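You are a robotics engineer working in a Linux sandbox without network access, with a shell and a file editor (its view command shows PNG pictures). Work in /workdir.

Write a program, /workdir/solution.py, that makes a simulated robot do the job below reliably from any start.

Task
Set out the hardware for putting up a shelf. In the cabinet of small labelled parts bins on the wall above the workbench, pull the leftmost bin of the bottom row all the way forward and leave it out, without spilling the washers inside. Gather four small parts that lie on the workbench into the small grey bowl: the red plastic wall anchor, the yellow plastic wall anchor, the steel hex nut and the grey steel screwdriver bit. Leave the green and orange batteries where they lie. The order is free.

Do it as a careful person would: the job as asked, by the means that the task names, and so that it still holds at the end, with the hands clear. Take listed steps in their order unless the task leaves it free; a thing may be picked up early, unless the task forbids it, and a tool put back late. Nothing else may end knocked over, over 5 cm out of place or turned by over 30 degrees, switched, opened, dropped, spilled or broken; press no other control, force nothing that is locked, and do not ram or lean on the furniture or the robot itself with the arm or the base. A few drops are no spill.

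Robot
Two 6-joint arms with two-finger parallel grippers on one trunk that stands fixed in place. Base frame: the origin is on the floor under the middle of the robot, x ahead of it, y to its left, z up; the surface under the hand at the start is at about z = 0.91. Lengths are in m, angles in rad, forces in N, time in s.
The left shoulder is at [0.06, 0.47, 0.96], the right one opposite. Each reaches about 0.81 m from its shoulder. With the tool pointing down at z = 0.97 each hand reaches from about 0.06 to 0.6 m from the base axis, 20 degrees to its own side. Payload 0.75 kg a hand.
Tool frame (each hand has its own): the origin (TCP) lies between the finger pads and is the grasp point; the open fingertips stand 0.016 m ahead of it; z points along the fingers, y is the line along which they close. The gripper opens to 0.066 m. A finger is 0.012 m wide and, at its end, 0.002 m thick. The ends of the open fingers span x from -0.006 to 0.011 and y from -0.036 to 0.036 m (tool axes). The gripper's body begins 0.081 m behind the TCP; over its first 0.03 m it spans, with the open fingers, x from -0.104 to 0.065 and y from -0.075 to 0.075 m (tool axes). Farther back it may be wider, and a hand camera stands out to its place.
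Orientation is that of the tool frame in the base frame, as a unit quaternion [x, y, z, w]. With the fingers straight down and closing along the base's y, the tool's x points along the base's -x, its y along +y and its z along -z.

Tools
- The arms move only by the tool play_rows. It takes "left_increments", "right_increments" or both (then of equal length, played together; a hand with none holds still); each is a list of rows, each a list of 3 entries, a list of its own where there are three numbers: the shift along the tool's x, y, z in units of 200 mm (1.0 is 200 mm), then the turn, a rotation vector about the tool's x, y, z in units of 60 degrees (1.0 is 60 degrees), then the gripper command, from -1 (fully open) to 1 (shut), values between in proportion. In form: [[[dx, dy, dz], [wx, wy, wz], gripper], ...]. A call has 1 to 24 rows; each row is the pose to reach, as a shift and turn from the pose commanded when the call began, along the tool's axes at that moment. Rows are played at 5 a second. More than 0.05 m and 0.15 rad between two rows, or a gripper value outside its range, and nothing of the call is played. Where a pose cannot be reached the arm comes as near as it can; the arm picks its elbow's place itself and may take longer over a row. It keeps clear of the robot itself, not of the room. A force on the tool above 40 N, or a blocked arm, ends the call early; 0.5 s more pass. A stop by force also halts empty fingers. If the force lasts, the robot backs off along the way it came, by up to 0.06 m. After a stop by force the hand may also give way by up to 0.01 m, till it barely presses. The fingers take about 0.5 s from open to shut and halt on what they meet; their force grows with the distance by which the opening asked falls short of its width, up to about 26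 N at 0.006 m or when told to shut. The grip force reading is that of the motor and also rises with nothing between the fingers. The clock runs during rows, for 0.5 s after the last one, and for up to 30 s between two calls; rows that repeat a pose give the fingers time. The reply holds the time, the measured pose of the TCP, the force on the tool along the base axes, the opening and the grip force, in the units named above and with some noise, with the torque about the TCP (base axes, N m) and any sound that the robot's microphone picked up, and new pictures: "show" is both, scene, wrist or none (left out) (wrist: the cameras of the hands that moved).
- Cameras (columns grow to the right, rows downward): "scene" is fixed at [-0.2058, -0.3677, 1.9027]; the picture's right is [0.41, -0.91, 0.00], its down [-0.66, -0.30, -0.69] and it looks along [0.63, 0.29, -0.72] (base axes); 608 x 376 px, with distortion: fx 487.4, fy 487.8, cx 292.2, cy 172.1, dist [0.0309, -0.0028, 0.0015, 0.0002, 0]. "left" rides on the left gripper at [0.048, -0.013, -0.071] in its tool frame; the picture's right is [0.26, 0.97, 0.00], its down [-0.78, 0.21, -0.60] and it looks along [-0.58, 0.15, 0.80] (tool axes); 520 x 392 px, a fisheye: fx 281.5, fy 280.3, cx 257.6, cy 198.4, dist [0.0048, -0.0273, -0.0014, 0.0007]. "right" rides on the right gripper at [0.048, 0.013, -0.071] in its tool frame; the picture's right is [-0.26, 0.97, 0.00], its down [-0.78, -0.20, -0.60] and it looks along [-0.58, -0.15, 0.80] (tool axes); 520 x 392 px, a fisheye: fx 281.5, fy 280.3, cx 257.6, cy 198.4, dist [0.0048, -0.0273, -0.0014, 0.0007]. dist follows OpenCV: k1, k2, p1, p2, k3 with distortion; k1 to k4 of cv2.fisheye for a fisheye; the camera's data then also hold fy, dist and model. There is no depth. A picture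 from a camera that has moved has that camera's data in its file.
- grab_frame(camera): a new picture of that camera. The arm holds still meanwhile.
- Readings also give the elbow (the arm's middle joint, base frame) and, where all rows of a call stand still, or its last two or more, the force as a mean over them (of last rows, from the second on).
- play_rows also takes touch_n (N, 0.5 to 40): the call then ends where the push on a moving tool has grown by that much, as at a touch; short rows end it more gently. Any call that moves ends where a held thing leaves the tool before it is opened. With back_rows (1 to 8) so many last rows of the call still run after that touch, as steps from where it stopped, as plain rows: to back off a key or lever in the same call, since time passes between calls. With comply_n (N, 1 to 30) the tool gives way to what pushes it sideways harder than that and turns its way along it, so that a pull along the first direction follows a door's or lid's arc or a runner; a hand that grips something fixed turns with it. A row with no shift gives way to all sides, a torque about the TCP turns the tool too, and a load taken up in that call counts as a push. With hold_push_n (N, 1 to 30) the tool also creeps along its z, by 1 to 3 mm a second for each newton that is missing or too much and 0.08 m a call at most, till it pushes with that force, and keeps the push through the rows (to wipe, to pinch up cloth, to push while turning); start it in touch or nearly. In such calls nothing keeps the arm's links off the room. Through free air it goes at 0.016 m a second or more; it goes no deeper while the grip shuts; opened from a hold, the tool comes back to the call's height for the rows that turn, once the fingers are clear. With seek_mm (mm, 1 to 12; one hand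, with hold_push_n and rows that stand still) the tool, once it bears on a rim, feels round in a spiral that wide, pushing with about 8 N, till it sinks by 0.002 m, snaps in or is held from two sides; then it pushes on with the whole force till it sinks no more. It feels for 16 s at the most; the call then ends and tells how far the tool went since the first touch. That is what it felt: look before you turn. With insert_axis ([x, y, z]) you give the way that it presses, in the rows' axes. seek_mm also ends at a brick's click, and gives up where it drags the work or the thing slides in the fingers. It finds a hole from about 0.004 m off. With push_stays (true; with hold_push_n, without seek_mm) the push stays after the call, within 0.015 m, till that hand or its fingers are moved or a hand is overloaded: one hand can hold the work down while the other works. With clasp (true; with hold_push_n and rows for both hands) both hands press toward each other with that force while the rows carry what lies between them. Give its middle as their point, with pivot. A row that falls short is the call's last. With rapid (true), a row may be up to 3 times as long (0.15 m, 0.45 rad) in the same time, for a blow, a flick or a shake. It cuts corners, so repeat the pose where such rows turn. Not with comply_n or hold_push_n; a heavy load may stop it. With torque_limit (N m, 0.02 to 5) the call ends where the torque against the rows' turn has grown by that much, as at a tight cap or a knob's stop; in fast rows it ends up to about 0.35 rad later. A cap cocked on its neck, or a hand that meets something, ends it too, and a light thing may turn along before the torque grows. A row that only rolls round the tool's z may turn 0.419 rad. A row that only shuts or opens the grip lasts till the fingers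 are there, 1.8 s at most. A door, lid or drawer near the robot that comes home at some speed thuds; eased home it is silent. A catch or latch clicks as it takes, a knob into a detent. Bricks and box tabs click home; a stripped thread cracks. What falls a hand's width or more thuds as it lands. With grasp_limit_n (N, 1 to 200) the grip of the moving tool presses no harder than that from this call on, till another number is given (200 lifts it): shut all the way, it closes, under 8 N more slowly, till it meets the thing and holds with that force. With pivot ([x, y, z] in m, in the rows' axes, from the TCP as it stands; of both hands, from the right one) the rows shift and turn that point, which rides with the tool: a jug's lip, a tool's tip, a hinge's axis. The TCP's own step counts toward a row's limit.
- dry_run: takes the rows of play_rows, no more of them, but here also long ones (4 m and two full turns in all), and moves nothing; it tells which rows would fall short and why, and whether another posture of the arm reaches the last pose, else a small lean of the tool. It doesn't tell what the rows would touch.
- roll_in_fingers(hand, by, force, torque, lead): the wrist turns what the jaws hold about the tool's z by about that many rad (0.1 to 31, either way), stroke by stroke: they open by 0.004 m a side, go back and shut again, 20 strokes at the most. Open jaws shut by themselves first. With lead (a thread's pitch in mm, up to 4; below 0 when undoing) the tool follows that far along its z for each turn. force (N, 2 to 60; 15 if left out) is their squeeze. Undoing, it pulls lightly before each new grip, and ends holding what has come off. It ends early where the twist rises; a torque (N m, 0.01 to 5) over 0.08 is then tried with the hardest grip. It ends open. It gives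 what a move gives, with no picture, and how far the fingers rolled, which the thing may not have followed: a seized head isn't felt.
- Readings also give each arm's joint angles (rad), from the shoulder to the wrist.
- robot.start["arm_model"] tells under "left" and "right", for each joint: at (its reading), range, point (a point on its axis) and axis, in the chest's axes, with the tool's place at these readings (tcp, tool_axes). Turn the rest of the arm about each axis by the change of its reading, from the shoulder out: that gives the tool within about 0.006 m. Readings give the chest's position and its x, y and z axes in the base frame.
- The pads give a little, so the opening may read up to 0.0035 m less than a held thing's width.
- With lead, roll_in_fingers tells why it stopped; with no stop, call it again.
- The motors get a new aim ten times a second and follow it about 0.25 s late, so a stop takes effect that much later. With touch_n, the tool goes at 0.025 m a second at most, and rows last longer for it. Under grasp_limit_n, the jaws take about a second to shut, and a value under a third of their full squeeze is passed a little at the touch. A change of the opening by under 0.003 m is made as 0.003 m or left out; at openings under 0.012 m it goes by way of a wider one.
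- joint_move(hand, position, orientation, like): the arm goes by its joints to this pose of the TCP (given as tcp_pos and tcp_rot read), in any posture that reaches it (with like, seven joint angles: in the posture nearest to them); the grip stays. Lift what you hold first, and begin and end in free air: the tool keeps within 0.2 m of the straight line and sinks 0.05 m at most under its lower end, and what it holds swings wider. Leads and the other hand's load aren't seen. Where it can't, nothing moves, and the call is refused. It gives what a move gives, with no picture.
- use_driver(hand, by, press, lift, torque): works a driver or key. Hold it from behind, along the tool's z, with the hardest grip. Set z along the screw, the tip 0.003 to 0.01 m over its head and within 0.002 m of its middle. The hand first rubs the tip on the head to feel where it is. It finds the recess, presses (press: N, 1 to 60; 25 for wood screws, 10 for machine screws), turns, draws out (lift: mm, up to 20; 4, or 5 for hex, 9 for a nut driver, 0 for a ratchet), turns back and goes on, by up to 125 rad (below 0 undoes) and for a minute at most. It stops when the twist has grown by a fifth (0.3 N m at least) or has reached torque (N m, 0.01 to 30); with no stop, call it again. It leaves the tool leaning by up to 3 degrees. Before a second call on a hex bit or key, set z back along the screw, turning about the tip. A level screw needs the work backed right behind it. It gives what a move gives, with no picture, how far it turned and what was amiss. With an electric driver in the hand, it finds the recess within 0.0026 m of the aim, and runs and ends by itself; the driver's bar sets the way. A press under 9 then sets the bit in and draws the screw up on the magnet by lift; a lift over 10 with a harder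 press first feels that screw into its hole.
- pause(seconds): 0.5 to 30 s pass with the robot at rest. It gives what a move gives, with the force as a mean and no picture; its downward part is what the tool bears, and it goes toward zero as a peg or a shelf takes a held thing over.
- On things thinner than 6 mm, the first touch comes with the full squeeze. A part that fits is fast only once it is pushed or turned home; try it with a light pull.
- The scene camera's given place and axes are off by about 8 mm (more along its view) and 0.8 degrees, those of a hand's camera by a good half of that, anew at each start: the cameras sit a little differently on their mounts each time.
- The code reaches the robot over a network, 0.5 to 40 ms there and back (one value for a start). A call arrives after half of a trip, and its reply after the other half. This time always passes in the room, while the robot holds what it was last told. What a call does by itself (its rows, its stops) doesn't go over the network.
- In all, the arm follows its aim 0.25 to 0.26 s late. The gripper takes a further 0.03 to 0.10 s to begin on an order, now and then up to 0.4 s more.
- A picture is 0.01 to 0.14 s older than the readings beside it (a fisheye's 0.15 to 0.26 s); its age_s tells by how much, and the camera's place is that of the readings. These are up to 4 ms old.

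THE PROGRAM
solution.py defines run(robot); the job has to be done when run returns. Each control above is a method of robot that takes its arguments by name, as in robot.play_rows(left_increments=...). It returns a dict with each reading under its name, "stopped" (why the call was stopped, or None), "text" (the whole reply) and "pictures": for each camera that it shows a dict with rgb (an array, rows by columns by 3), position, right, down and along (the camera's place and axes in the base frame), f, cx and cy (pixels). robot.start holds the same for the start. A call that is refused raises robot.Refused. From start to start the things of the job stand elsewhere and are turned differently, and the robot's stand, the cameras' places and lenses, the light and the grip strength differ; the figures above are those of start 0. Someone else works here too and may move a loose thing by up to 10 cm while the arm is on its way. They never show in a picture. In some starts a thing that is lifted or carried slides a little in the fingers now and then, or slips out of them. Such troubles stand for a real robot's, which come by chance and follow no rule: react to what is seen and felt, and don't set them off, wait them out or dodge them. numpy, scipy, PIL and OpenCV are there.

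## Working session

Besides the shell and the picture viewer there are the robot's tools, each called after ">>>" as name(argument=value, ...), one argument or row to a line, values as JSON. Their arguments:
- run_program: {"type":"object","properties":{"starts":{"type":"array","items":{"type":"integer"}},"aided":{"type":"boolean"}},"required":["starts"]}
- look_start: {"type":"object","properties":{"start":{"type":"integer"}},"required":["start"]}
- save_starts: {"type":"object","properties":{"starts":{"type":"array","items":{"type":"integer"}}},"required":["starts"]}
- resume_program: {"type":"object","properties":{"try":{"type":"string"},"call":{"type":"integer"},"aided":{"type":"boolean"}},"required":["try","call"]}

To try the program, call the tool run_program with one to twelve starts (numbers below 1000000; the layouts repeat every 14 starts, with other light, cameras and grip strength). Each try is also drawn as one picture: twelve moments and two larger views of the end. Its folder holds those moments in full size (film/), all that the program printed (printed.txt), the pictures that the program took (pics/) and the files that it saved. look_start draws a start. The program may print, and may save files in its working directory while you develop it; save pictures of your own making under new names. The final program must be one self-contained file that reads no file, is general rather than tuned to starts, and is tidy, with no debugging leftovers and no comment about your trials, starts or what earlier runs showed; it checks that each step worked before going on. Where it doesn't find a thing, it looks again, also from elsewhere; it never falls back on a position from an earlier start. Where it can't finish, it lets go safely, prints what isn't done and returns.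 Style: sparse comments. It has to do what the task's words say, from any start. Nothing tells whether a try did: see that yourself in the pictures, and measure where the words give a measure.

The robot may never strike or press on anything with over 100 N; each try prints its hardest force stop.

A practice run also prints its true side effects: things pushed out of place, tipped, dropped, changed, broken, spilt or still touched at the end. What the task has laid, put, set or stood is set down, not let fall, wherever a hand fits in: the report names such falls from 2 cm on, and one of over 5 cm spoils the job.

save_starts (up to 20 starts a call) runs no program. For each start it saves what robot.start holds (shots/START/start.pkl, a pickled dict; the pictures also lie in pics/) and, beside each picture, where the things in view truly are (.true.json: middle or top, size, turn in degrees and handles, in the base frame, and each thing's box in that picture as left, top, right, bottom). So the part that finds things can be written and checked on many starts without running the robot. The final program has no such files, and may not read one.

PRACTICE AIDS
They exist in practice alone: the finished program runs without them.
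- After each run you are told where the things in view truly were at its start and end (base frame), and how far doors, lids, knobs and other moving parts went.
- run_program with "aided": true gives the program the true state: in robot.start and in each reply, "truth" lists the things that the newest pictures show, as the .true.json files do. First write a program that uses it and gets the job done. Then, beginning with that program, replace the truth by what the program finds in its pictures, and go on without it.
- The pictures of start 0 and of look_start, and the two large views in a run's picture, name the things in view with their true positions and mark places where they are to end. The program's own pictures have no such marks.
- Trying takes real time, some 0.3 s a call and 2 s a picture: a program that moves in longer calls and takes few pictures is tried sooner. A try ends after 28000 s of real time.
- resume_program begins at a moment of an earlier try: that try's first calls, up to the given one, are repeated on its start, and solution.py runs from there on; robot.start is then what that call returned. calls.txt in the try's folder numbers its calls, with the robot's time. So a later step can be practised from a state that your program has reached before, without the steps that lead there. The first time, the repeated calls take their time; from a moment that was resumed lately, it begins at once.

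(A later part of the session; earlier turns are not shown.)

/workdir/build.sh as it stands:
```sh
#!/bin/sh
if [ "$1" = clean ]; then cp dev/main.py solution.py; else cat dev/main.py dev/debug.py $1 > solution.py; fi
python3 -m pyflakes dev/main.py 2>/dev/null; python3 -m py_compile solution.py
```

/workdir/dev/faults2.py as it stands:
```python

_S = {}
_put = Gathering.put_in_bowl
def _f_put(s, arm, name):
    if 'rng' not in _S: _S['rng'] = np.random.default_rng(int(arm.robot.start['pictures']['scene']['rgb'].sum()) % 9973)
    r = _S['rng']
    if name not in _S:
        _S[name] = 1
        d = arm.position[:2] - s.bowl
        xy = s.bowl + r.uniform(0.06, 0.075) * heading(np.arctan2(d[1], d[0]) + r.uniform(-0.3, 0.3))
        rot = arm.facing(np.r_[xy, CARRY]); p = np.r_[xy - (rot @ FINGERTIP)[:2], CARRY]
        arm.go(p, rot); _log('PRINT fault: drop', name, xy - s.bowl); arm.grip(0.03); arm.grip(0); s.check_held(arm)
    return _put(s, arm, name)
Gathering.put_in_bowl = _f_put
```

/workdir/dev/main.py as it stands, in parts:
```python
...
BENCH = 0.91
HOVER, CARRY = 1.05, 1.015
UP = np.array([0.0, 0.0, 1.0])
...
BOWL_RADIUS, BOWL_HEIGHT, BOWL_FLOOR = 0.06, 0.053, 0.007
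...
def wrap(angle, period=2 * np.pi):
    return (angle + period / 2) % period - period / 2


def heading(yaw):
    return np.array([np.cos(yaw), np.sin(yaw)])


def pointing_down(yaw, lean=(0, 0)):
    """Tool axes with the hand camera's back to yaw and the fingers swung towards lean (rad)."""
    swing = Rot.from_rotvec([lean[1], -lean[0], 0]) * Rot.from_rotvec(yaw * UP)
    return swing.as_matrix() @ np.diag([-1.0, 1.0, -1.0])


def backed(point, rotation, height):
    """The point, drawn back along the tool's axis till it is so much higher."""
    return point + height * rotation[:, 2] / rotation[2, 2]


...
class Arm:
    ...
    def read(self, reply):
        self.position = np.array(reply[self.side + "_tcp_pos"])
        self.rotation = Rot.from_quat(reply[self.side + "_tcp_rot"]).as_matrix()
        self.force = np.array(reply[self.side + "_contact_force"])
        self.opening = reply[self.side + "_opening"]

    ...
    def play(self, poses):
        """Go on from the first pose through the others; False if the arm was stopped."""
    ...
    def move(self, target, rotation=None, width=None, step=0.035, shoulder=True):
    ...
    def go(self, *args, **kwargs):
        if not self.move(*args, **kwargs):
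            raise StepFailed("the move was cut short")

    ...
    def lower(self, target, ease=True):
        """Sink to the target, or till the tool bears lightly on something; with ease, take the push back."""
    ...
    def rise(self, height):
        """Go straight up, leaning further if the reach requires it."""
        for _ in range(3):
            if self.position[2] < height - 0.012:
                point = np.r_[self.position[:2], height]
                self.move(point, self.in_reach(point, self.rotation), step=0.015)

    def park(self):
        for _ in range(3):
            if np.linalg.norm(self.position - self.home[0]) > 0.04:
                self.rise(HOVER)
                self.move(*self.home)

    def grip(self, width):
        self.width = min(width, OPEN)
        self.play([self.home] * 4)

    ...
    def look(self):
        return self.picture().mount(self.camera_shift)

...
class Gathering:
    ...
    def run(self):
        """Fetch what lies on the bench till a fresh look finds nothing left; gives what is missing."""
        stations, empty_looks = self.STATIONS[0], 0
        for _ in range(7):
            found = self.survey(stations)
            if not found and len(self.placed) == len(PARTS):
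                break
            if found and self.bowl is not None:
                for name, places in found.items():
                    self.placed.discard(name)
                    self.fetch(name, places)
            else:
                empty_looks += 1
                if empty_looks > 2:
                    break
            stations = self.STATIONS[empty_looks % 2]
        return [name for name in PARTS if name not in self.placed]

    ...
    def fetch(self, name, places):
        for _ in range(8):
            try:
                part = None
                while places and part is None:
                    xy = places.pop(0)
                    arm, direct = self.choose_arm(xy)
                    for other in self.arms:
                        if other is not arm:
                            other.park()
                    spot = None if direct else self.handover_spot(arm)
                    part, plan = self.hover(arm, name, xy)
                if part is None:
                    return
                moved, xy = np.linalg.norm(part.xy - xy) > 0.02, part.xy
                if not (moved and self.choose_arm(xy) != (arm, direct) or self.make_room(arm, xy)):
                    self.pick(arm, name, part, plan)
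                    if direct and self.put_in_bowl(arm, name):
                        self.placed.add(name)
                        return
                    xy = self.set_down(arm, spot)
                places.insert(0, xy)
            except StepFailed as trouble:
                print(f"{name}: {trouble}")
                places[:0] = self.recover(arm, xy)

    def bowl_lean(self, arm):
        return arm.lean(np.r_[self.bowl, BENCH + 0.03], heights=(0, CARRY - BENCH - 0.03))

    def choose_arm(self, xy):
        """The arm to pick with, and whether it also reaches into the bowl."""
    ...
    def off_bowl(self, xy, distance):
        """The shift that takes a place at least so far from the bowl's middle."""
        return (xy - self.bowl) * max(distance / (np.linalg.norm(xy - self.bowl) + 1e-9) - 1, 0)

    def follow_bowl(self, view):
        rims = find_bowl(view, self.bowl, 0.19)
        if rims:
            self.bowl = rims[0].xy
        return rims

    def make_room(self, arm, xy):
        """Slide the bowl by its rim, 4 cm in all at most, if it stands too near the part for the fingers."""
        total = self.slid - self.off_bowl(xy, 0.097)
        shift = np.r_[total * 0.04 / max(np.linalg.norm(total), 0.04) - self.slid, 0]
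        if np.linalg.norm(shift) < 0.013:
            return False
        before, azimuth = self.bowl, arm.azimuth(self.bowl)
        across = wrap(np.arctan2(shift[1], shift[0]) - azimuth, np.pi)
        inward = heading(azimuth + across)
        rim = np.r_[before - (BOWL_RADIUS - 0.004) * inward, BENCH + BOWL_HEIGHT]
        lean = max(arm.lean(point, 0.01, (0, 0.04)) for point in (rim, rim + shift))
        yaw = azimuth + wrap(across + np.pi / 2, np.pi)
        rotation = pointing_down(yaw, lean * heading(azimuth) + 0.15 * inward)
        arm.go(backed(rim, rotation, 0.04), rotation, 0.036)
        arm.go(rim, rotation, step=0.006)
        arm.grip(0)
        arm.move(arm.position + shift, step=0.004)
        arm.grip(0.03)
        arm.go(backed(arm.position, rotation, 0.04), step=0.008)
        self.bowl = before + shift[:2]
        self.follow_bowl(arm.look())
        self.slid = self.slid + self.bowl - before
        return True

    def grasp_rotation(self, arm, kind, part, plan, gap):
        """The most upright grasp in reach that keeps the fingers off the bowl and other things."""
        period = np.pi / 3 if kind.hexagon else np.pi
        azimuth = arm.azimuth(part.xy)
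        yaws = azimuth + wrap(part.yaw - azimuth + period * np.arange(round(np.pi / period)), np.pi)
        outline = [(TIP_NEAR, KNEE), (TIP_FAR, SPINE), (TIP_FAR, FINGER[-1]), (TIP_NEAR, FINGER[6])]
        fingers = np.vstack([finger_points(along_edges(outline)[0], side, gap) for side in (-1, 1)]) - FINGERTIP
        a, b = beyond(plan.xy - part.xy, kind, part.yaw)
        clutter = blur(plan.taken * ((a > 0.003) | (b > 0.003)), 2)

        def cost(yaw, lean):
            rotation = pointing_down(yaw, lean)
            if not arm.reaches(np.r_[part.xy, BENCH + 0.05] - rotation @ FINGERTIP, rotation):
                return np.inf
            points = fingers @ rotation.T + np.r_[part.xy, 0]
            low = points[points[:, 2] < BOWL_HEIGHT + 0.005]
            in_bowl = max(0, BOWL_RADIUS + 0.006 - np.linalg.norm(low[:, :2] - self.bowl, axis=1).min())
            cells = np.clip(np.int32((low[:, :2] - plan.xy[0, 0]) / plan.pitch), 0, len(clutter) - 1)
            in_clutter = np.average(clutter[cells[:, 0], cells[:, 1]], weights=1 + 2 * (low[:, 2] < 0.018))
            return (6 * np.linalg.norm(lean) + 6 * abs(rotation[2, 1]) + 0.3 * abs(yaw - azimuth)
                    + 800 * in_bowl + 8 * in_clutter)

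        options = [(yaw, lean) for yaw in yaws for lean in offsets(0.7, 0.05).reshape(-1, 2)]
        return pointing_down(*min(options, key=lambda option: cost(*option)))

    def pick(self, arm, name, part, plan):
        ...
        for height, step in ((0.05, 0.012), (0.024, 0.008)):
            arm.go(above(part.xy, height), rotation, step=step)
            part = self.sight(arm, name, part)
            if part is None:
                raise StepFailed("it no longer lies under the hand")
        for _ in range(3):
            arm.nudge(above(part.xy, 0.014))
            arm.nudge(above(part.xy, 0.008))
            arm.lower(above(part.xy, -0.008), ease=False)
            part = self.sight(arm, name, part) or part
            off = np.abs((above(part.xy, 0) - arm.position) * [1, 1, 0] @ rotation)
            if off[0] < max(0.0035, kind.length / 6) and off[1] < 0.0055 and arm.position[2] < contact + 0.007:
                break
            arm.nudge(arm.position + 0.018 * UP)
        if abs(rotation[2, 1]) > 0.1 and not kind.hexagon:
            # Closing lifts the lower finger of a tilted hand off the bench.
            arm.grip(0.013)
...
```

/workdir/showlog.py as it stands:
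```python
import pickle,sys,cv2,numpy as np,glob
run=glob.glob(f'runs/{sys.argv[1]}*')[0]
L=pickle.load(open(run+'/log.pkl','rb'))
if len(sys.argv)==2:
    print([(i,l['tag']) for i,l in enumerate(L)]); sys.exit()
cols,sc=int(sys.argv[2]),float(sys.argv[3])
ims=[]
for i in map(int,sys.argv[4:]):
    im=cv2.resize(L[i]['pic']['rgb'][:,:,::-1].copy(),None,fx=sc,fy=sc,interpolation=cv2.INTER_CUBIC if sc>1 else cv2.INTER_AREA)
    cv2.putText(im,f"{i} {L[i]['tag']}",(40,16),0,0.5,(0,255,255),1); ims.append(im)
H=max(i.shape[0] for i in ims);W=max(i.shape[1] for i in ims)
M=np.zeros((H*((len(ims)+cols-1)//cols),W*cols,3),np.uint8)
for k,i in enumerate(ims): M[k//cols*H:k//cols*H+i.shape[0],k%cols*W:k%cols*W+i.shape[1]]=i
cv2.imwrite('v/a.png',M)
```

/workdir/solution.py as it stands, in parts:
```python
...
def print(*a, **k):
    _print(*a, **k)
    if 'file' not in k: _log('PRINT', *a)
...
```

>>> run_program(
  starts=[1004,1007,1009],
)

```text
start 1004: the program ran to its end; ended at 393 s after 309 calls; force stops 0; side effects: none; picture: runs/018_start1004/film.png
truly, at the start (base frame, m): grommets drawer middle [0.826, -0.474, 1.146], slid to 0.0 (shut 0.0, open 0.09); wall anchor middle [0.392, 0.11, 0.914], turned -149.0 degrees; small bowl middle [0.348, -0.002, 0.937], turned 75.0 degrees; wall anchor middle [0.334, 0.254, 0.914], turned -179.0 degrees; hex nut middle [0.413, -0.335, 0.914], turned 0.0 degrees; driver bit middle [0.33, -0.217, 0.914], turned 139.0 degrees; dehydrator dial middle [0.528, 0.58, 1.12], turned to 0.0 degrees (shut 0.0, open 120.0); empty can middle [0.635, -0.51, 0.975], turned 30.0 degrees; empty can middle [0.635, -0.42, 0.975], turned -110.0 degrees; AA battery middle [0.508, -0.231, 0.917], turned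 -16.0 degrees; AA battery middle [0.471, -0.18, 0.917], turned -66.0 degrees; top drying tray middle [0.642, 0.68, 1.029], slid to 0.0 (shut 0.0, open 0.2); recycling crate middle [0.68, -0.51, 0.97], turned -90.0 degrees; middle drying tray middle [0.642, 0.68, 0.967], slid to 0.0 (shut 0.0, open 0.2); spare drill battery middle [0.495, 0.13, 0.934], turned -85.0 degrees
truly, at the end (base frame, m): grommets drawer middle [0.736, -0.474, 1.146], slid to 0.09 (shut 0.0, open 0.09); wall anchor middle [0.354, -0.001, 0.921], turned -84.0 degrees; small bowl middle [0.356, 0.006, 0.937], turned 90.0 degrees; wall anchor middle [0.355, 0.014, 0.928], turned -139.0 degrees; hex nut middle [0.368, 0.005, 0.921], turned -9.0 degrees; driver bit middle [0.342, 0.012, 0.92], turned 156.0 degrees; dehydrator dial middle [0.528, 0.58, 1.12], turned to 0.0 degrees (shut 0.0, open 120.0); left bracket screw head middle [0.38, -0.65, 0.97], turned to 0.0 degrees (shut 0.0, open 360.0); left bracket screw middle [0.38, -0.65, 0.96], slid to 0.0 (shut 0.0, open 0.016); middle bracket screw head middle [0.38, -0.71, 0.97], turned to 0.0 degrees (shut 0.0, open 360.0); middle bracket screw middle [0.38, -0.71, 0.96], slid to 0.0 (shut 0.0, open 0.016); right bracket screw head middle [0.38, -0.77, 0.954], turned to 0.0 degrees (shut 0.0, open 360.0); empty can middle [0.635, -0.51, 0.975], turned 30.0 degrees; empty can middle [0.635, -0.42, 0.975], turned -110.0 degrees; AA battery middle [0.508, -0.231, 0.917], turned -16.0 degrees; flat washer middle [0.709, -0.474, 1.134], turned -180.0 degrees
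truly, parts that move: grommets drawer slides from 0 (shut) to 90 (open) mm: 0 at the start, 0 to 90 on the way, 90 at the end; dehydrator dial turns from 0 (shut) to 120 (open) degrees: 0 at the start, 0 to 0 on the way, 0 at the end; top drying tray slides from 0 (shut) to 200 (open) mm: 0 at the start, 0 to 0 on the way, 0 at the end; middle drying tray slides from 0 (shut) to 200 (open) mm: 0 at the start, 0 to 0 on the way, 0 at the end; test key slides from 0 (shut) to 2 (open) mm: -0 at the start, -0 to -0 on the way, -0 at the end; workbench top drawer slides from 0 (shut) to 420 (open) mm: 0 at the start, 0 to 0 on the way, 0 at the end; left bracket screw head turns from 0 (shut) to 360 (open) degrees: 0 at the start, 0 to 0 on the way, 0 at the end; left bracket screw slides from 0 (shut) to 16 (open) mm: 0 at the start, 0 to 0 on the way, 0 at the end
hex nut: it slipped from the fingers
screwdriver bit: it slipped from the fingers
red anchor: it slipped from the fingers
yellow anchor: it slipped from the fingers
Done: the four parts are in the bowl and the bin is out.

start 1007: the program ran to its end; ended at 430 s after 334 calls; force stops 0; side effects: none; picture: runs/018_start1007/film.png
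truly, at the start (base frame, m): grommets drawer middle [0.826, -0.574, 1.146], slid to 0.0 (shut 0.0, open 0.09); wall anchor middle [0.372, -0.007, 0.914], turned -94.0 degrees; small bowl middle [0.376, -0.16, 0.937], turned 167.0 degrees; wall anchor middle [0.353, 0.219, 0.914], turned -55.0 degrees; hex nut middle [0.357, -0.287, 0.914], turned 117.0 degrees; driver bit middle [0.411, -0.269, 0.914], turned 138.0 degrees; dehydrator dial middle [0.528, 0.48, 1.12], turned to 0.0 degrees (shut 0.0, open 120.0); left bracket screw head middle [0.38, -0.75, 0.97], turned to 0.0 degrees (shut 0.0, open 360.0); AA battery middle [0.508, -0.331, 0.917], turned -16.0 degrees; AA battery middle [0.471, -0.28, 0.917], turned -66.0 degrees; top drying tray middle [0.642, 0.58, 1.029], slid to 0.0 (shut 0.0, open 0.2); empty can middle [0.635, -0.52, 0.975], turned -110.0 degrees; middle bracket screw head middle [0.38, -0.81, 0.97], turned to 0.0 degrees (shut 0.0, open 360.0); AA battery middle [0.519, -0.241, 0.917], turned 147.0 degrees; middle drying tray middle [0.642, 0.58, 0.967], slid to 0.0 (shut 0.0, open 0.2); empty can middle [0.635, -0.61, 0.975], turned 30.0 degrees
truly, at the end (base frame, m): grommets drawer middle [0.736, -0.574, 1.146], slid to 0.09 (shut 0.0, open 0.09); wall anchor middle [0.398, -0.148, 0.926], turned -34.0 degrees; small bowl middle [0.383, -0.157, 0.937], turned 174.0 degrees; wall anchor middle [0.379, -0.15, 0.927], turned 125.0 degrees; hex nut middle [0.386, -0.162, 0.921], turned 81.0 degrees; driver bit middle [0.375, -0.15, 0.92], turned -20.0 degrees; dehydrator dial middle [0.528, 0.48, 1.12], turned to 0.0 degrees (shut 0.0, open 120.0); left bracket screw head middle [0.38, -0.75, 0.97], turned to 0.0 degrees (shut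 0.0, open 360.0); AA battery middle [0.471, -0.28, 0.917], turned -66.0 degrees; top drying tray middle [0.642, 0.58, 1.029], slid to 0.0 (shut 0.0, open 0.2); empty can middle [0.635, -0.52, 0.975], turned -110.0 degrees; middle drying tray middle [0.642, 0.58, 0.967], slid to 0.0 (shut 0.0, open 0.2); middle bracket screw head middle [0.38, -0.81, 0.97], turned to 0.0 degrees (shut 0.0, open 360.0); AA battery middle [0.519, -0.241, 0.917], turned 147.0 degrees; empty can middle [0.635, -0.61, 0.975], turned 30.0 degrees; food dehydrator middle [0.685, 0.58, 1.01], turned -90.0 degrees
truly, parts that move: grommets drawer slides from 0 (shut) to 90 (open) mm: 0 at the start, 0 to 90 on the way, 90 at the end; dehydrator dial turns from 0 (shut) to 120 (open) degrees: 0 at the start, 0 to 0 on the way, 0 at the end; left bracket screw head turns from 0 (shut) to 360 (open) degrees: 0 at the start, 0 to 0 on the way, 0 at the end; top drying tray slides from 0 (shut) to 200 (open) mm: 0 at the start, 0 to 0 on the way, 0 at the end; middle bracket screw head turns from 0 (shut) to 360 (open) degrees: 0 at the start, 0 to 0 on the way, 0 at the end; middle drying tray slides from 0 (shut) to 200 (open) mm: 0 at the start, 0 to 0 on the way, 0 at the end; bottom drying tray slides from 0 (shut) to 200 (open) mm: 0 at the start, 0 to 0 on the way, 0 at the end; test key slides from 0 (shut) to 2 (open) mm: -0 at the start, -0 to -0 on the way, -0 at the end
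hex nut: it slipped from the fingers
screwdriver bit: it slipped from the fingers
red anchor: it slipped from the fingers
yellow anchor: it slipped from the fingers
Done: the four parts are in the bowl and the bin is out.

start 1009: the program ran to its end; ended at 478 s after 334 calls; force stops 1, the hardest at 40 N; side effects: grey bowl was pushed out of place; picture: runs/018_start1009/film.png
truly, at the start (base frame, m): grommets drawer middle [0.826, -0.474, 1.146], slid to 0.0 (shut 0.0, open 0.09); wall anchor middle [0.319, 0.082, 0.914], turned -43.0 degrees; small bowl middle [0.312, -0.062, 0.937], turned -173.0 degrees; wall anchor middle [0.344, 0.297, 0.914], turned 47.0 degrees; hex nut middle [0.309, -0.239, 0.914], turned 97.0 degrees; driver bit middle [0.299, -0.3, 0.914], turned 49.0 degrees; dehydrator dial middle [0.528, 0.58, 1.12], turned to 0.0 degrees (shut 0.0, open 120.0); middle bracket screw head middle [0.38, -0.71, 0.97], turned to 0.0 degrees (shut 0.0, open 360.0); empty can middle [0.635, -0.51, 0.975], turned 30.0 degrees; empty can middle [0.635, -0.42, 0.975], turned -110.0 degrees; AA battery middle [0.508, -0.231, 0.917], turned -16.0 degrees; AA battery middle [0.471, -0.18, 0.917], turned -66.0 degrees; top drying tray middle [0.642, 0.68, 1.029], slid to 0.0 (shut 0.0, open 0.2); recycling crate middle [0.68, -0.51, 0.97], turned -90.0 degrees; middle drying tray middle [0.642, 0.68, 0.967], slid to 0.0 (shut 0.0, open 0.2)
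truly, at the end (base frame, m): grommets drawer middle [0.736, -0.474, 1.146], slid to 0.09 (shut 0.0, open 0.09); wall anchor middle [0.29, -0.012, 0.926], turned 1.0 degrees; small bowl middle [0.3, -0.009, 0.937], turned -153.0 degrees; wall anchor middle [0.262, 0.037, 0.914], turned -85.0 degrees; hex nut middle [0.306, -0.014, 0.921], turned 4.0 degrees; driver bit middle [0.29, -0.002, 0.92], turned -26.0 degrees; dehydrator dial middle [0.528, 0.58, 1.12], turned to 0.0 degrees (shut 0.0, open 120.0); left bracket screw head middle [0.38, -0.65, 0.97], turned to 0.0 degrees (shut 0.0, open 360.0); empty can middle [0.635, -0.51, 0.975], turned 30.0 degrees; empty can middle [0.635, -0.42, 0.975], turned -110.0 degrees; AA battery middle [0.508, -0.231, 0.917], turned -16.0 degrees; top drying tray middle [0.642, 0.68, 1.029], slid to 0.0 (shut 0.0, open 0.2); AA battery middle [0.471, -0.18, 0.917], turned -66.0 degrees; recycling crate middle [0.68, -0.51, 0.97], turned -90.0 degrees; middle drying tray middle [0.642, 0.68, 0.967], slid to 0.0 (shut 0.0, open 0.2); flat washer middle [0.739, -0.474, 1.134], turned 180.0 degrees
truly, parts that move: grommets drawer slides from 0 (shut) to 90 (open) mm: 0 at the start, 0 to 90 on the way, 90 at the end; dehydrator dial turns from 0 (shut) to 120 (open) degrees: 0 at the start, 0 to 0 on the way, 0 at the end; middle bracket screw head turns from 0 (shut) to 360 (open) degrees: 0 at the start, 0 to 0 on the way, 0 at the end; top drying tray slides from 0 (shut) to 200 (open) mm: 0 at the start, 0 to 0 on the way, 0 at the end; middle drying tray slides from 0 (shut) to 200 (open) mm: 0 at the start, 0 to 0 on the way, 0 at the end; test key slides from 0 (shut) to 2 (open) mm: -0 at the start, -0 to -0 on the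 way, -0 at the end; workbench top drawer slides from 0 (shut) to 420 (open) mm: 0 at the start, 0 to 0 on the way, 0 at the end; paint cupboard drawer slides from 0 (shut) to 420 (open) mm: 0 at the start, 0 to 0 on the way, 0 at the end
hex nut: it slipped from the fingers
screwdriver bit: it slipped from the fingers
screwdriver bit: it slipped from the fingers
red anchor: it slipped from the fingers
yellow anchor: it slipped from the fingers
Not done: the yellow anchor is not known to be in the bowl.
```

```bash
cd /workdir; python3 summ.py 018_start1009 | grep -v '^$' | cut -c1-220; grep -n "PIC\|PRINT\|make_room\|find_bowl\|STOP" runs/018_start1009/log.txt | awk '/drop hex/{f=1} f' | grep -v "sight\|survey" | cut -c1-125 | head -75
```

```text
== 018_start1009
 | 34 r hex 0.94 z929 L4 d371 op20.7
   PRINT fault: drop hex nut [ 0.0232 -0.0699]
   PRINT hex nut: it slipped from the fingers
 | 63 r hex 0.94 z929 L3 d460 op20.7 put z936 L1 | 95 r scr 0.95 z927 L4 d325 op5.0
   PRINT fault: drop screwdriver bit [-0.0096 -0.0683]
   PRINT screwdriver bit: it slipped from the fingers
   124 grip<pick [288.0, -106.8, 932.1]  STOP stopped in row 1 (right hand): the force on the tool passed its limit at 40 N (the readings are from aft
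 | 124 r scr 0.70 z932 L5 d446 op3.4
   PRINT screwdriver bit: it slipped from the fingers
 | 140 r scr 0.67 z929 L2 d455 op5.6 put z943 L1 | 176 l red 0.86 z929 L15 d473 op6.2
   PRINT fault: drop red anchor [0.0336 0.061 ]
   PRINT red anchor: it slipped from the fingers
 | 196 l red 0.88 z926 L2 d501 op7.6 put z945 L3 | 226 l yel 0.94 z927 L3 d363 op7.3
   PRINT fault: drop yellow anchor [-0.0013  0.064 ]
   PRINT yellow anchor: it slipped from the fingers
 | tab [746.0, -486.0, 1151.9] L75 op27.4 drawn 90.8 F32
   PRINT Not done: the yellow anchor is not known to be in the bowl.
89:PRINT fault: drop hex nut [ 0.0232 -0.0699]
92:PRINT hex nut: it slipped from the fingers
94:40 PIC 12 hover<fetch 
97:    find_bowl 0.44 [306.1 -50.3]
99:41 r make_room<fetch t62 [ 318.8 -114.6  999.7] e [-1.5 -3.9 -3.3] L [ 1 -1 -1] lean 8 d486 F [ 2 -1  8] 0.0358 
100:42 r make_room<fetch t64 [ 318.7 -103.1  962.3] e [-0.2  1.7 -0.7] L [ 1 -1 -1] lean 9 d474 F [2 1 8] 0.0358 
101:43 r grip<make_room t65 [ 318.7 -103.3  961.6] e [-0.2  1.5 -1.4] L [ 1 -1 -1] lean 9 d473 F [ 3 -1 11] 0.0064 
102:44 r make_room<fetch t67 [317.6 -82.4 967.5] e [ 3.9 -0.5  5.9] L [ 1 -1  1] lean 9 d487 F [-18  -2  -4] 0.0053 
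103:45 r grip<make_room t69 [315.9 -81.  962.8] e [2.2 0.9 1.2] L [ 1 -1  1] lean 9 d488 F [-15  -1  -6] 0.0305 
104:46 r make_room<fetch t71 [ 315.   -87.3 1001.1] e [-2.3 -0.4 -1.7] L [-1  1  1] lean 9 d499 F [  0   0 -10] 0.0305 
105:47 PIC 13 make_room<fetch 
107:    find_bowl 0.47 [306.5 -25.6]
110:50 PIC 14 hover<fetch 
114:    find_bowl 0.45 [303.1 -24.6]
134:66 PIC 18 put_in_bowl<_f_put 
138:    find_bowl 0.43 [302.3 -29.6]
140:68 PIC 19 put_in_bowl<_f_put 
144:    find_bowl 0.41 [303.6 -30.3]
157:81 PIC 20 hover<fetch 
179:PRINT fault: drop screwdriver bit [-0.0096 -0.0683]
182:PRINT screwdriver bit: it slipped from the fingers
184:101 PIC 24 hover<fetch 
188:    find_bowl 0.45 [299.7 -24.7]
190:102 r make_room<fetch t140 [ 280.1  -88.4 1004.7] e [-1.7 -4.2  1.7] L [ 1 -1 -1] lean 8 d480 F [ 1 -1  7] 0.0361 
191:103 r make_room<fetch t142 [284.2 -77.5 962.5] e [ 0.7  0.9 -0.5] L [ 1 -1 -1] lean 9 d468 F [ 2 -1  9] 0.0361 
192:104 r grip<make_room t143 [285.7 -77.3 961.9] e [ 2.2  1.1 -1.1] L [ 1 -1 -1] lean 9 d467 F [ 2  0 11] 0.0056 
193:105 r make_room<fetch t145 [290.3 -61.5 965. ] e [0.1 0.8 3.1] L [ 1 -1  1] lean 9 d481 F [-19  -2  -6] 0.0045 
194:106 r grip<make_room t146 [288.9 -60.1 962.3] e [-1.3  2.2  0.4] L [ 1 -1  1] lean 9 d482 F [-12  -1  -3] 0.0305 
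195:107 r make_room<fetch t148 [ 288.2  -66.7 1000.5] e [ 1.  -0.8 -1.8] L [-1  1  1] lean 9 d495 F [  1   0 -10] 0.0305 
196:108 PIC 25 make_room<fetch 
199:    find_bowl 0.44 [297.   -5.6]
202:111 PIC 26 hover<fetch 
207:    find_bowl 0.52 [291.2  -1.6]
224:124 r grip<pick t167 [ 288.  -106.8  932.1] e [ 2.8 -0.9  3.9] L [0 0 0] lean 5 d446 F [-4 -2  1] 0.0034 STOP stopped in 
226:PRINT screwdriver bit: it slipped from the fingers
228:127 PIC 30 hover<fetch 
232:    find_bowl 0.48 [292.   -1.3]
252:143 PIC 34 put_in_bowl<_f_put 
255:    find_bowl 0.41 [294.2  -7.2]
257:145 PIC 35 put_in_bowl<_f_put 
260:    find_bowl 0.37 [294.7  -8.2]
276:161 PIC 36 hover<fetch 
279:    find_bowl 0.35 [294.   -7.8]
301:PRINT fault: drop red anchor [0.0336 0.061 ]
304:PRINT red anchor: it slipped from the fingers
306:182 PIC 40 hover<fetch 
328:199 PIC 44 put_in_bowl<_f_put 
331:    find_bowl 0.37 [296.5  -6.2]
333:201 PIC 45 put_in_bowl<_f_put 
336:    find_bowl 0.34 [297.  -6.]
347:212 PIC 46 hover<fetch 
369:PRINT fault: drop yellow anchor [-0.0013  0.064 ]
372:PRINT yellow anchor: it slipped from the fingers
374:232 PIC 50 hover<fetch 
377:    find_bowl 0.46 [293.7  -6.7]
379:234 PIC 51 hover<fetch 
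382:236 PIC 52 hover<fetch 
385:    find_bowl 0.93 [290.9  -4. ]
388:239 PIC 53 hover<fetch 
391:    find_bowl 0.78 [291.1  -7.1]
393:241 PIC 54 hover<fetch 
422:    find_bowl 0.77 [286.5   7.1]
427:    find_bowl 0.76 [287.9  -1.1]
435:    find_bowl 0.59 [289.4 -10.3]
440:    find_bowl 0.71 [291.7  -7.3]
470:    find_bowl 0.32 [290.5  13.5]
475:    find_bowl 0.47 [287.6  -0.3]
480:    find_bowl 0.90 [286.3  -3.4]
491:    find_bowl 0.50 [293.1  -6.9]
496:    find_bowl 0.92 [291.4  -6.5]
524:    find_bowl 0.70 [289.    7.1]
529:    find_bowl 0.76 [288.   -1.1]
537:    find_bowl 0.63 [289.4  -9.7]
542:    find_bowl 0.71 [292.3  -7.6]
544:302 PIC 81 look_for_cabinet<try_from 
```

```bash
cd /workdir && sed -n 207,226p runs/018_start1009/log.txt | cut -c1-330; echo; grep -n "^33[0-3] \|^32[4-9] " runs/017_start1004/log.txt | cut -c1-150; python3 showlog.py 018_start1009 3 1 26 28 29 50 51 58; diff <(sed -n '/def lower/,/def rise/p' dev/main_v2.py) <(sed -n '/def lower/,/def rise/p' dev/main.py)
```

```text
    find_bowl 0.52 [291.2  -1.6]
    find_parts screwdriver bit 0.67 [ 275.6 -104.6] 44
112 r pick<fetch t157 [ 277.7 -104.8 1014.1] e [-0.8 -2.4  2.4] L [ 1 -1 -1] lean 2 d489 F [3 0 8] 0.0227 
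113 r pick<fetch t158 [ 278.9 -100.   976.4] e [ 0.4  2.4 -0.3] L [ 1 -1 -1] lean 3 d473 F [2 0 9] 0.0227 
114 PIC 27 sight<pick 
    find_parts screwdriver bit 0.69 [ 282.  -106.2] 43; 0.69 [ 242.3 -116.7] 90; 0.65 [242.7 -92.2] 88; 0.42 [243.3 -79.3] 88
115 r pick<fetch t160 [ 284.3 -104.4  950.5] e [-0.6 -0.4 -0.2] L [-1 -1 -1] lean 3 d461 F [1 2 7] 0.0227 
116 PIC 28 sight<pick 
    find_parts screwdriver bit 0.74 [246.1 -97. ] 89; 0.73 [ 245.8 -116.1] 89; 0.57 [ 282.4 -107.9] 42; 0.51 [246.4 -81.1] 88
117 r pick<fetch t162 [ 284.5 -105.9  941.2] e [-0.8 -0.2  0.5] L [-1  0 -1] lean 3 d455 F [8 1 8] 0.0227 
118 r pick<fetch t163 [ 286.3 -105.1  936.8] e [1.  0.6 2.1] L [-1  0 -1] lean 4 d451 F [6 0 7] 0.0227 
119 r lower<pick t164 [ 285.5 -106.   934.3] e [-0.1 -0.5 -0.7] L [ 1  0 -1] lean 4 d449 F [ 8 -1  8] 0.0227 
120 r lower<pick t164 [ 285.5 -105.4  932. ] e [ 0.1  0.4 -0.5] L [ 1  0 -1] lean 5 d448 F [ 8 -1  8] 0.0227 
121 r lower<pick t165 [ 285.  -106.4  930. ] e [-0.4 -0.8 -0.2] L [ 1  0 -1] lean 4 d446 F [ 8 -1  7] 0.0227 
122 r lower<pick t166 [ 285.6 -105.3  929.3] e [0.4 0.6 1.1] L [ 1  0 -1] lean 5 d446 F [ 7 -1 11] 0.0227 
123 PIC 29 sight<pick 
    find_parts screwdriver bit 0.70 [ 245.9 -111.9] 89; 0.67 [246.4 -93.3] 88; 0.61 [ 285.1 -107.6] 42; 0.39 [246.4 -81.1] 90
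124 r grip<pick t167 [ 288.  -106.8  932.1] e [ 2.8 -0.9  3.9] L [0 0 0] lean 5 d446 F [-4 -2  1] 0.0034 STOP stopped in row 1 (right hand): the force on the tool passed its limit at 40 N (the readings are from after the stop); the commanded pose is now the me
125 r rise<pick t169 [ 286.9 -105.3 1008.7] e [-1.1  1.5 -6.3] L [0 1 1] lean 5 d482 F [ 1 -1 -9] 0.0 
PRINT screwdriver bit: it slipped from the fingers

508:324 l lower<pick t395 [397.9 105.4 932.1] e [-0.4  0.1 -1.9] L [ 1  0 -1] lean 11 d515 F [16 -1  6] 0.0249 
509:325 l lower<pick t396 [398.2 105.2 931.4] e [-0.1 -0.2  1.1] L [ 1  0 -1] lean 11 d514 F [15  0  7] 0.0249 
510:326 l lower<pick t396 [398.5 105.2 930.6] e [ 0.1 -0.1  1. ] L [ 1  0 -1] lean 11 d514 F [14  0  8] 0.0249 
511:327 l lower<pick t397 [397.9 105.9 928.6] e [-0.6  0.6 -0.2] L [ 1  0 -1] lean 11 d513 F [13 -1  6] 0.0249 
512:328 l lower<pick t398 [398.5 105.9 926. ] e [ 0.2  0.4 -0.8] L [ 1  0 -1] lean 11 d511 F [14 -1  6] 0.0249 
513:329 l lower<pick t398 [399.  104.8 925.6] e [ 0.5 -0.7  1.4] L [-1  0 -1] lean 11 d511 F [13  1  6] 0.0249 
514:330 l lower<pick t399 [398.8 104.  925.4] e [ 0.2 -1.2  1.6] L [-1  0 -1] lean 11 d510 F [17  1 12] 0.0249 
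515:331 PIC 72 sight<pick 
517:332 l grip<pick t400 [397.4 105.7 927.4] e [-1.2  0.5  3.6] L [0 0 0] lean 11 d507 F [-18   1  -7] 0.006 STOP stopped in row 1 (left hand): the fo
518:333 l rise<pick t403 [ 398.4  104.1 1010.8] e [ 1.  -1.6 -4.2] L [0 1 1] lean 11 d543 F [-2  0 -8] 0.0 
1,2c1,2
<     def lower(self, target):
<         """Sink to the target, or till the tool bears on something, and ease off again."""
---
>     def lower(self, target, ease=True):
>         """Sink to the target, or till the tool bears lightly on something; with ease, take the push back."""
9c9,10
<                 self.nudge(self.position + 0.0004 * UP)
---
>                 if ease:
>                     self.play([(self.position + rise * UP, self.rotation) for rise in (0, stalled + 0.001)])
```

View /workdir/v/a.png

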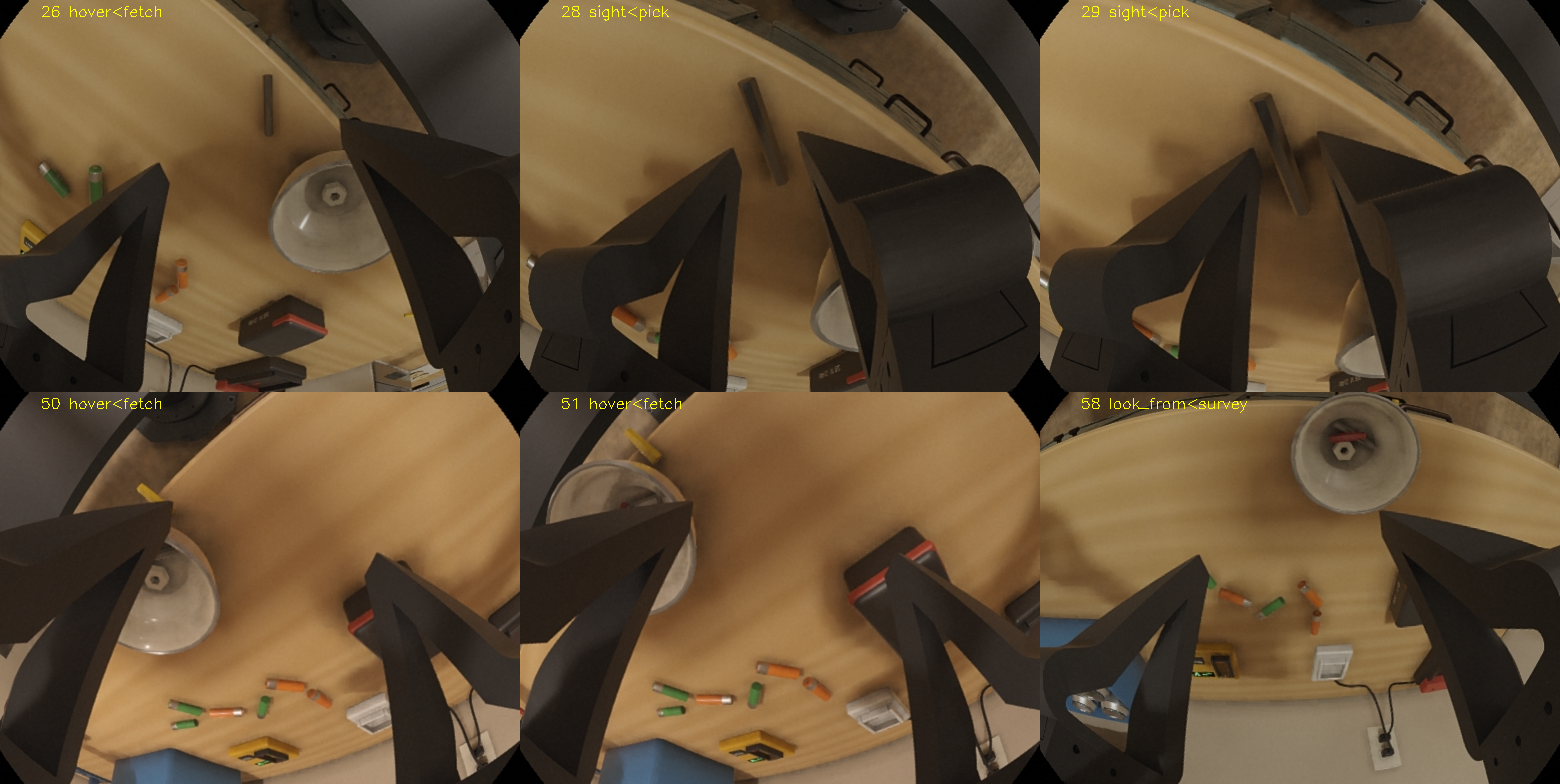

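```bash
cd /workdir && for r in 012_start113 014_start129 015_start1004; do echo $r; sed -n '/def lower/,/def rise/p' runs/$r/solution.py | sed -n 8,11p; done; python3 - <<'E'
import glob,re,collections,numpy as np
for pre in ('011','012','013','014','015','016','017','018'):
    D=[];n=0;stops=0
    for d in sorted(glob.glob(f'runs/{pre}*')):
        R=[]
        for l in open(d+'/log.txt'):
            m = re.match(r'(\d+) (\w) (\S+) t(\d+) \[(.*?)\] e \[(.*?)\] L .*? lean (\d+) d(\d+) F \[(.*?)\] (\S+)(.*)', l)
            if m: R.append((m[3],float(m[5].split()[2]),int(m[9].split()[2]),float(m[10]),'STOP' in m[11],int(m[7])))
        for i,r in enumerate(R):
            if r[0]=='grip<pick' and R[i-1][0]=='lower<pick' and r[5]<25:
                low=min(R[i-1][1],R[i-2][1]); D.append((R[i-1][1]-low,R[i-1][2],r[1]-low,r[2])); stops+=r[4]
    D=np.array(D); print(pre,len(D),'stops',stops,'rise by ease',np.percentile(D[:,0],[50,90,100]).round(1),'F before',np.percentile(D[:,1],[10,50,90]),'rise after grip',np.percentile(D[:,2],[10,50,90,100]).round(1),'F after',np.percentile(D[:,3],[10,50,90,100]))
E
grep -n -B14 "grasp missed" runs/015_start1004/log.txt | cut -c1-140
```

```text
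012_start113
            if stalled > (0.0005 if self.force @ self.forearm()[2] > 11 else 0.006):
                self.nudge(self.position + 0.0004 * UP)
                break

014_start129
            if stalled > (0.0005 if self.force @ self.forearm()[2] > 11 else 0.006):
                self.nudge(self.position + 0.0004 * UP)
                break

015_start1004
            if stalled > (0.0005 if self.force @ self.forearm()[2] > 11 else 0.006):
                self.play([(self.position + rise * UP, self.rotation) for rise in (0, stalled + 0.001)])
                break

011 26 stops 0 rise by ease [0.1 0.7 1.5] F before [-6.  -2.   2.5] rise after grip [0.1 0.4 1.3 2.3] F after [-2.   0.   3.5  7. ]
012 33 stops 0 rise by ease [0.1 0.6 1.9] F before [-7.  -4.   4.8] rise after grip [0.1 0.6 1.8 2.3] F after [-3.8 -2.   1.   4. ]
013 15 stops 0 rise by ease [0.2 1.3 1.7] F before [-6.8 -2.   4.6] rise after grip [0.3 0.7 2.1 2.2] F after [-2.  -1.   0.6  3. ]
014 28 stops 0 rise by ease [0.2 2.5 2.8] F before [-7.  -3.   1.3] rise after grip [0.4 0.5 2.4 6.8] F after [-3. -1.  2.  3.]
015 35 stops 0 rise by ease [0.  0.1 0.1] F before [ 3.  7. 11.] rise after grip [-0.5  0.   0.5  5.7] F after [ 1.  6. 12. 14.]
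016 24 stops 0 rise by ease [0.  0.  0.1] F before [12.  13.  16.4] rise after grip [-0.5 -0.2  0.2  0.3] F after [ 7.3 10.  13.4 19. ]
017 36 stops 1 rise by ease [0.  0.1 0.2] F before [11.  13.  14.5] rise after grip [-0.7 -0.1  1.4  3.7] F after [ 5.   9.  12.5 19. ]
018 24 stops 1 rise by ease [0.  0.  0.1] F before [11.  13.  15.7] rise after grip [-0.6 -0.2  0.3  2.8] F after [ 4. 10. 13. 14.]
117-55 r pick<fetch t76 [ 326.9 -204.6  949.3] e [-0.2  0.4 -0.7] L [-1 -1 -1] lean 0 d421 F [1 1 7] 0.0236 
118-56 PIC 16 sight<pick 
119-    find_parts screwdriver bit 1.00 [ 324.6 -210.2] 48; 0.46 [ 324.5 -210.4] 48
120-57 r pick<fetch t78 [ 327.  -207.1  941.7] e [-0.2  0.1  1.7] L [-1  0 -1] lean 1 d415 F [7 1 7] 0.0236 
121-58 r pick<fetch t79 [ 327.1 -207.1  933.8] e [-0.1  0.1 -0.2] L [-1  0 -1] lean 2 d408 F [7 1 8] 0.0236 
122-59 r lower<pick t80 [ 327.7 -208.   931.1] e [ 0.5 -0.9 -0.9] L [-1  0 -1] lean 2 d406 F [8 1 7] 0.0236 
123-60 r lower<pick t80 [ 327.7 -207.6  929.7] e [ 0.3 -0.2  0.4] L [ 1  0 -1] lean 2 d405 F [ 8 -1  7] 0.0236 
124-61 r lower<pick t81 [ 327.1 -207.2  928. ] e [-0.3  0.1  0.1] L [ 1  0 -1] lean 2 d403 F [ 9 -2 13] 0.0235 
125-62 r lower<pick t82 [ 327.1 -207.3  928. ] e [-0.1 -0.1  1.8] L [ 1  0 -1] lean 3 d402 F [ 4 -1 13] 0.0235 
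126-63 r lower<pick t82 [ 327.  -207.4  928.1] e [-0.2 -0.2  1.9] L [ 1  0 -1] lean 3 d402 F [ 6 -1 10] 0.0235 
127-64 PIC 17 sight<pick 
128-    find_parts screwdriver bit 0.87 [ 327.3 -210.7] 48; 0.42 [ 327.3 -210.6] 48
129-65 r grip<pick t84 [ 326.6 -206.7  933.7] e [-0.6  0.5  7.5] L [ 1  0 -1] lean 3 d402 F [-1  0  6] 0.0 
130-66 r grip<pick t86 [ 326.4 -206.7  933.5] e [-0.8  0.5  7.3] L [ 1  0 -1] lean 3 d402 F [-1 -1  5] 0.023 
131:PRINT screwdriver bit: the grasp missed
```

```bash
cd /workdir && python3 - <<'E'
s=open('dev/main.py').read()
def rep(a,b,n=1):
    global s
    assert s.count(a)==n,(s.count(a),a)
    s=s.replace(a,b)
rep('''    def lower(self, target, ease=True):
        """Sink to the target, or till the tool bears lightly on something; with ease, take the push back."""''',
'''    def lower(self, target):
        """Sink to the target, or till the tool bears lightly on something, and take the push back."""''')
rep('''                if ease:
                    self.play([(self.position + rise * UP, self.rotation) for rise in (0, stalled + 0.001)])
''','''                self.play([(self.position + rise * UP, self.rotation) for rise in (0, stalled + 0.003)])
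''')
rep(", ease=False)",")",2)
a=s.index("    def make_room(self"); b=s.index("    def grasp_rotation(self")
s=s[:a]+'''    def make_room(self, arm, xy):
        """Slide the bowl a little if it stands too near the part for the fingers."""
        total = self.slid - self.off_bowl(xy, 0.097)
        shift = total * 0.04 / max(np.linalg.norm(total), 0.04) - self.slid
        if np.linalg.norm(shift) < 0.013:
            return False
        self.slide_bowl(arm, shift)
        return True

    def put_bowl_back(self):
        for _ in range(2):
            if np.linalg.norm(self.slid) > 0.018:
                arm = self.take_turn(min(self.arms, key=self.bowl_lean))
                try:
                    self.slide_bowl(arm, -self.slid)
                except StepFailed as trouble:
                    print(f"bowl: {trouble}")
                    arm.rise(CARRY)

    def slide_bowl(self, arm, shift):
        """Pinch the nearer side of the rim, in line with the shift so that the bowl does not turn."""
        azimuth = arm.azimuth(self.bowl)
        across = wrap(np.arctan2(shift[1], shift[0]) - azimuth, np.pi)
        inward = heading(azimuth + across)

        def rim(moved=0):
            return np.r_[self.bowl + moved - (BOWL_RADIUS - 0.004) * inward, BENCH + BOWL_HEIGHT]

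        lean = max(arm.lean(rim(moved), 0.01, (0, 0.05)) for moved in (0, shift)) * heading(azimuth)
        rotation = pointing_down(azimuth + wrap(across + np.pi / 2, np.pi), lean + 0.15 * inward)
        arm.rise(CARRY)
        arm.go(backed(rim(), rotation, 0.05), rotation, 0.036)
        self.follow_bowl(arm.look())
        before = self.bowl
        arm.go(backed(rim(), rotation, 0.03), rotation, step=0.008)
        arm.go(rim(), rotation, step=0.006)
        arm.grip(0)
        arm.move(arm.position + np.r_[shift, 0], step=0.004)
        arm.grip(0.036)
        arm.move(backed(arm.position, rotation, 0.05), step=0.008)
        self.bowl = before + shift
        self.follow_bowl(arm.look())
        self.slid = self.slid + self.bowl - before

'''+s[b:]
rep('''                    self.fetch(name, places)
''','''                    self.fetch(name, places)
                    self.put_bowl_back()
''')
rep('''                    arm, direct = self.choose_arm(xy)
                    for other in self.arms:
                        if other is not arm:
                            other.park()
''','''                    arm, direct = self.choose_arm(xy)
                    self.take_turn(arm)
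''')
rep('''    def bowl_lean(self, arm):''','''    def take_turn(self, arm):
        for other in self.arms:
            if other is not arm:
                other.park()
        return arm

    def bowl_lean(self, arm):''')
open('dev/main.py','w').write(s)
E
./build.sh dev/faults2.py; awk 'length>120' dev/main.py
```

```text
(no output)
```

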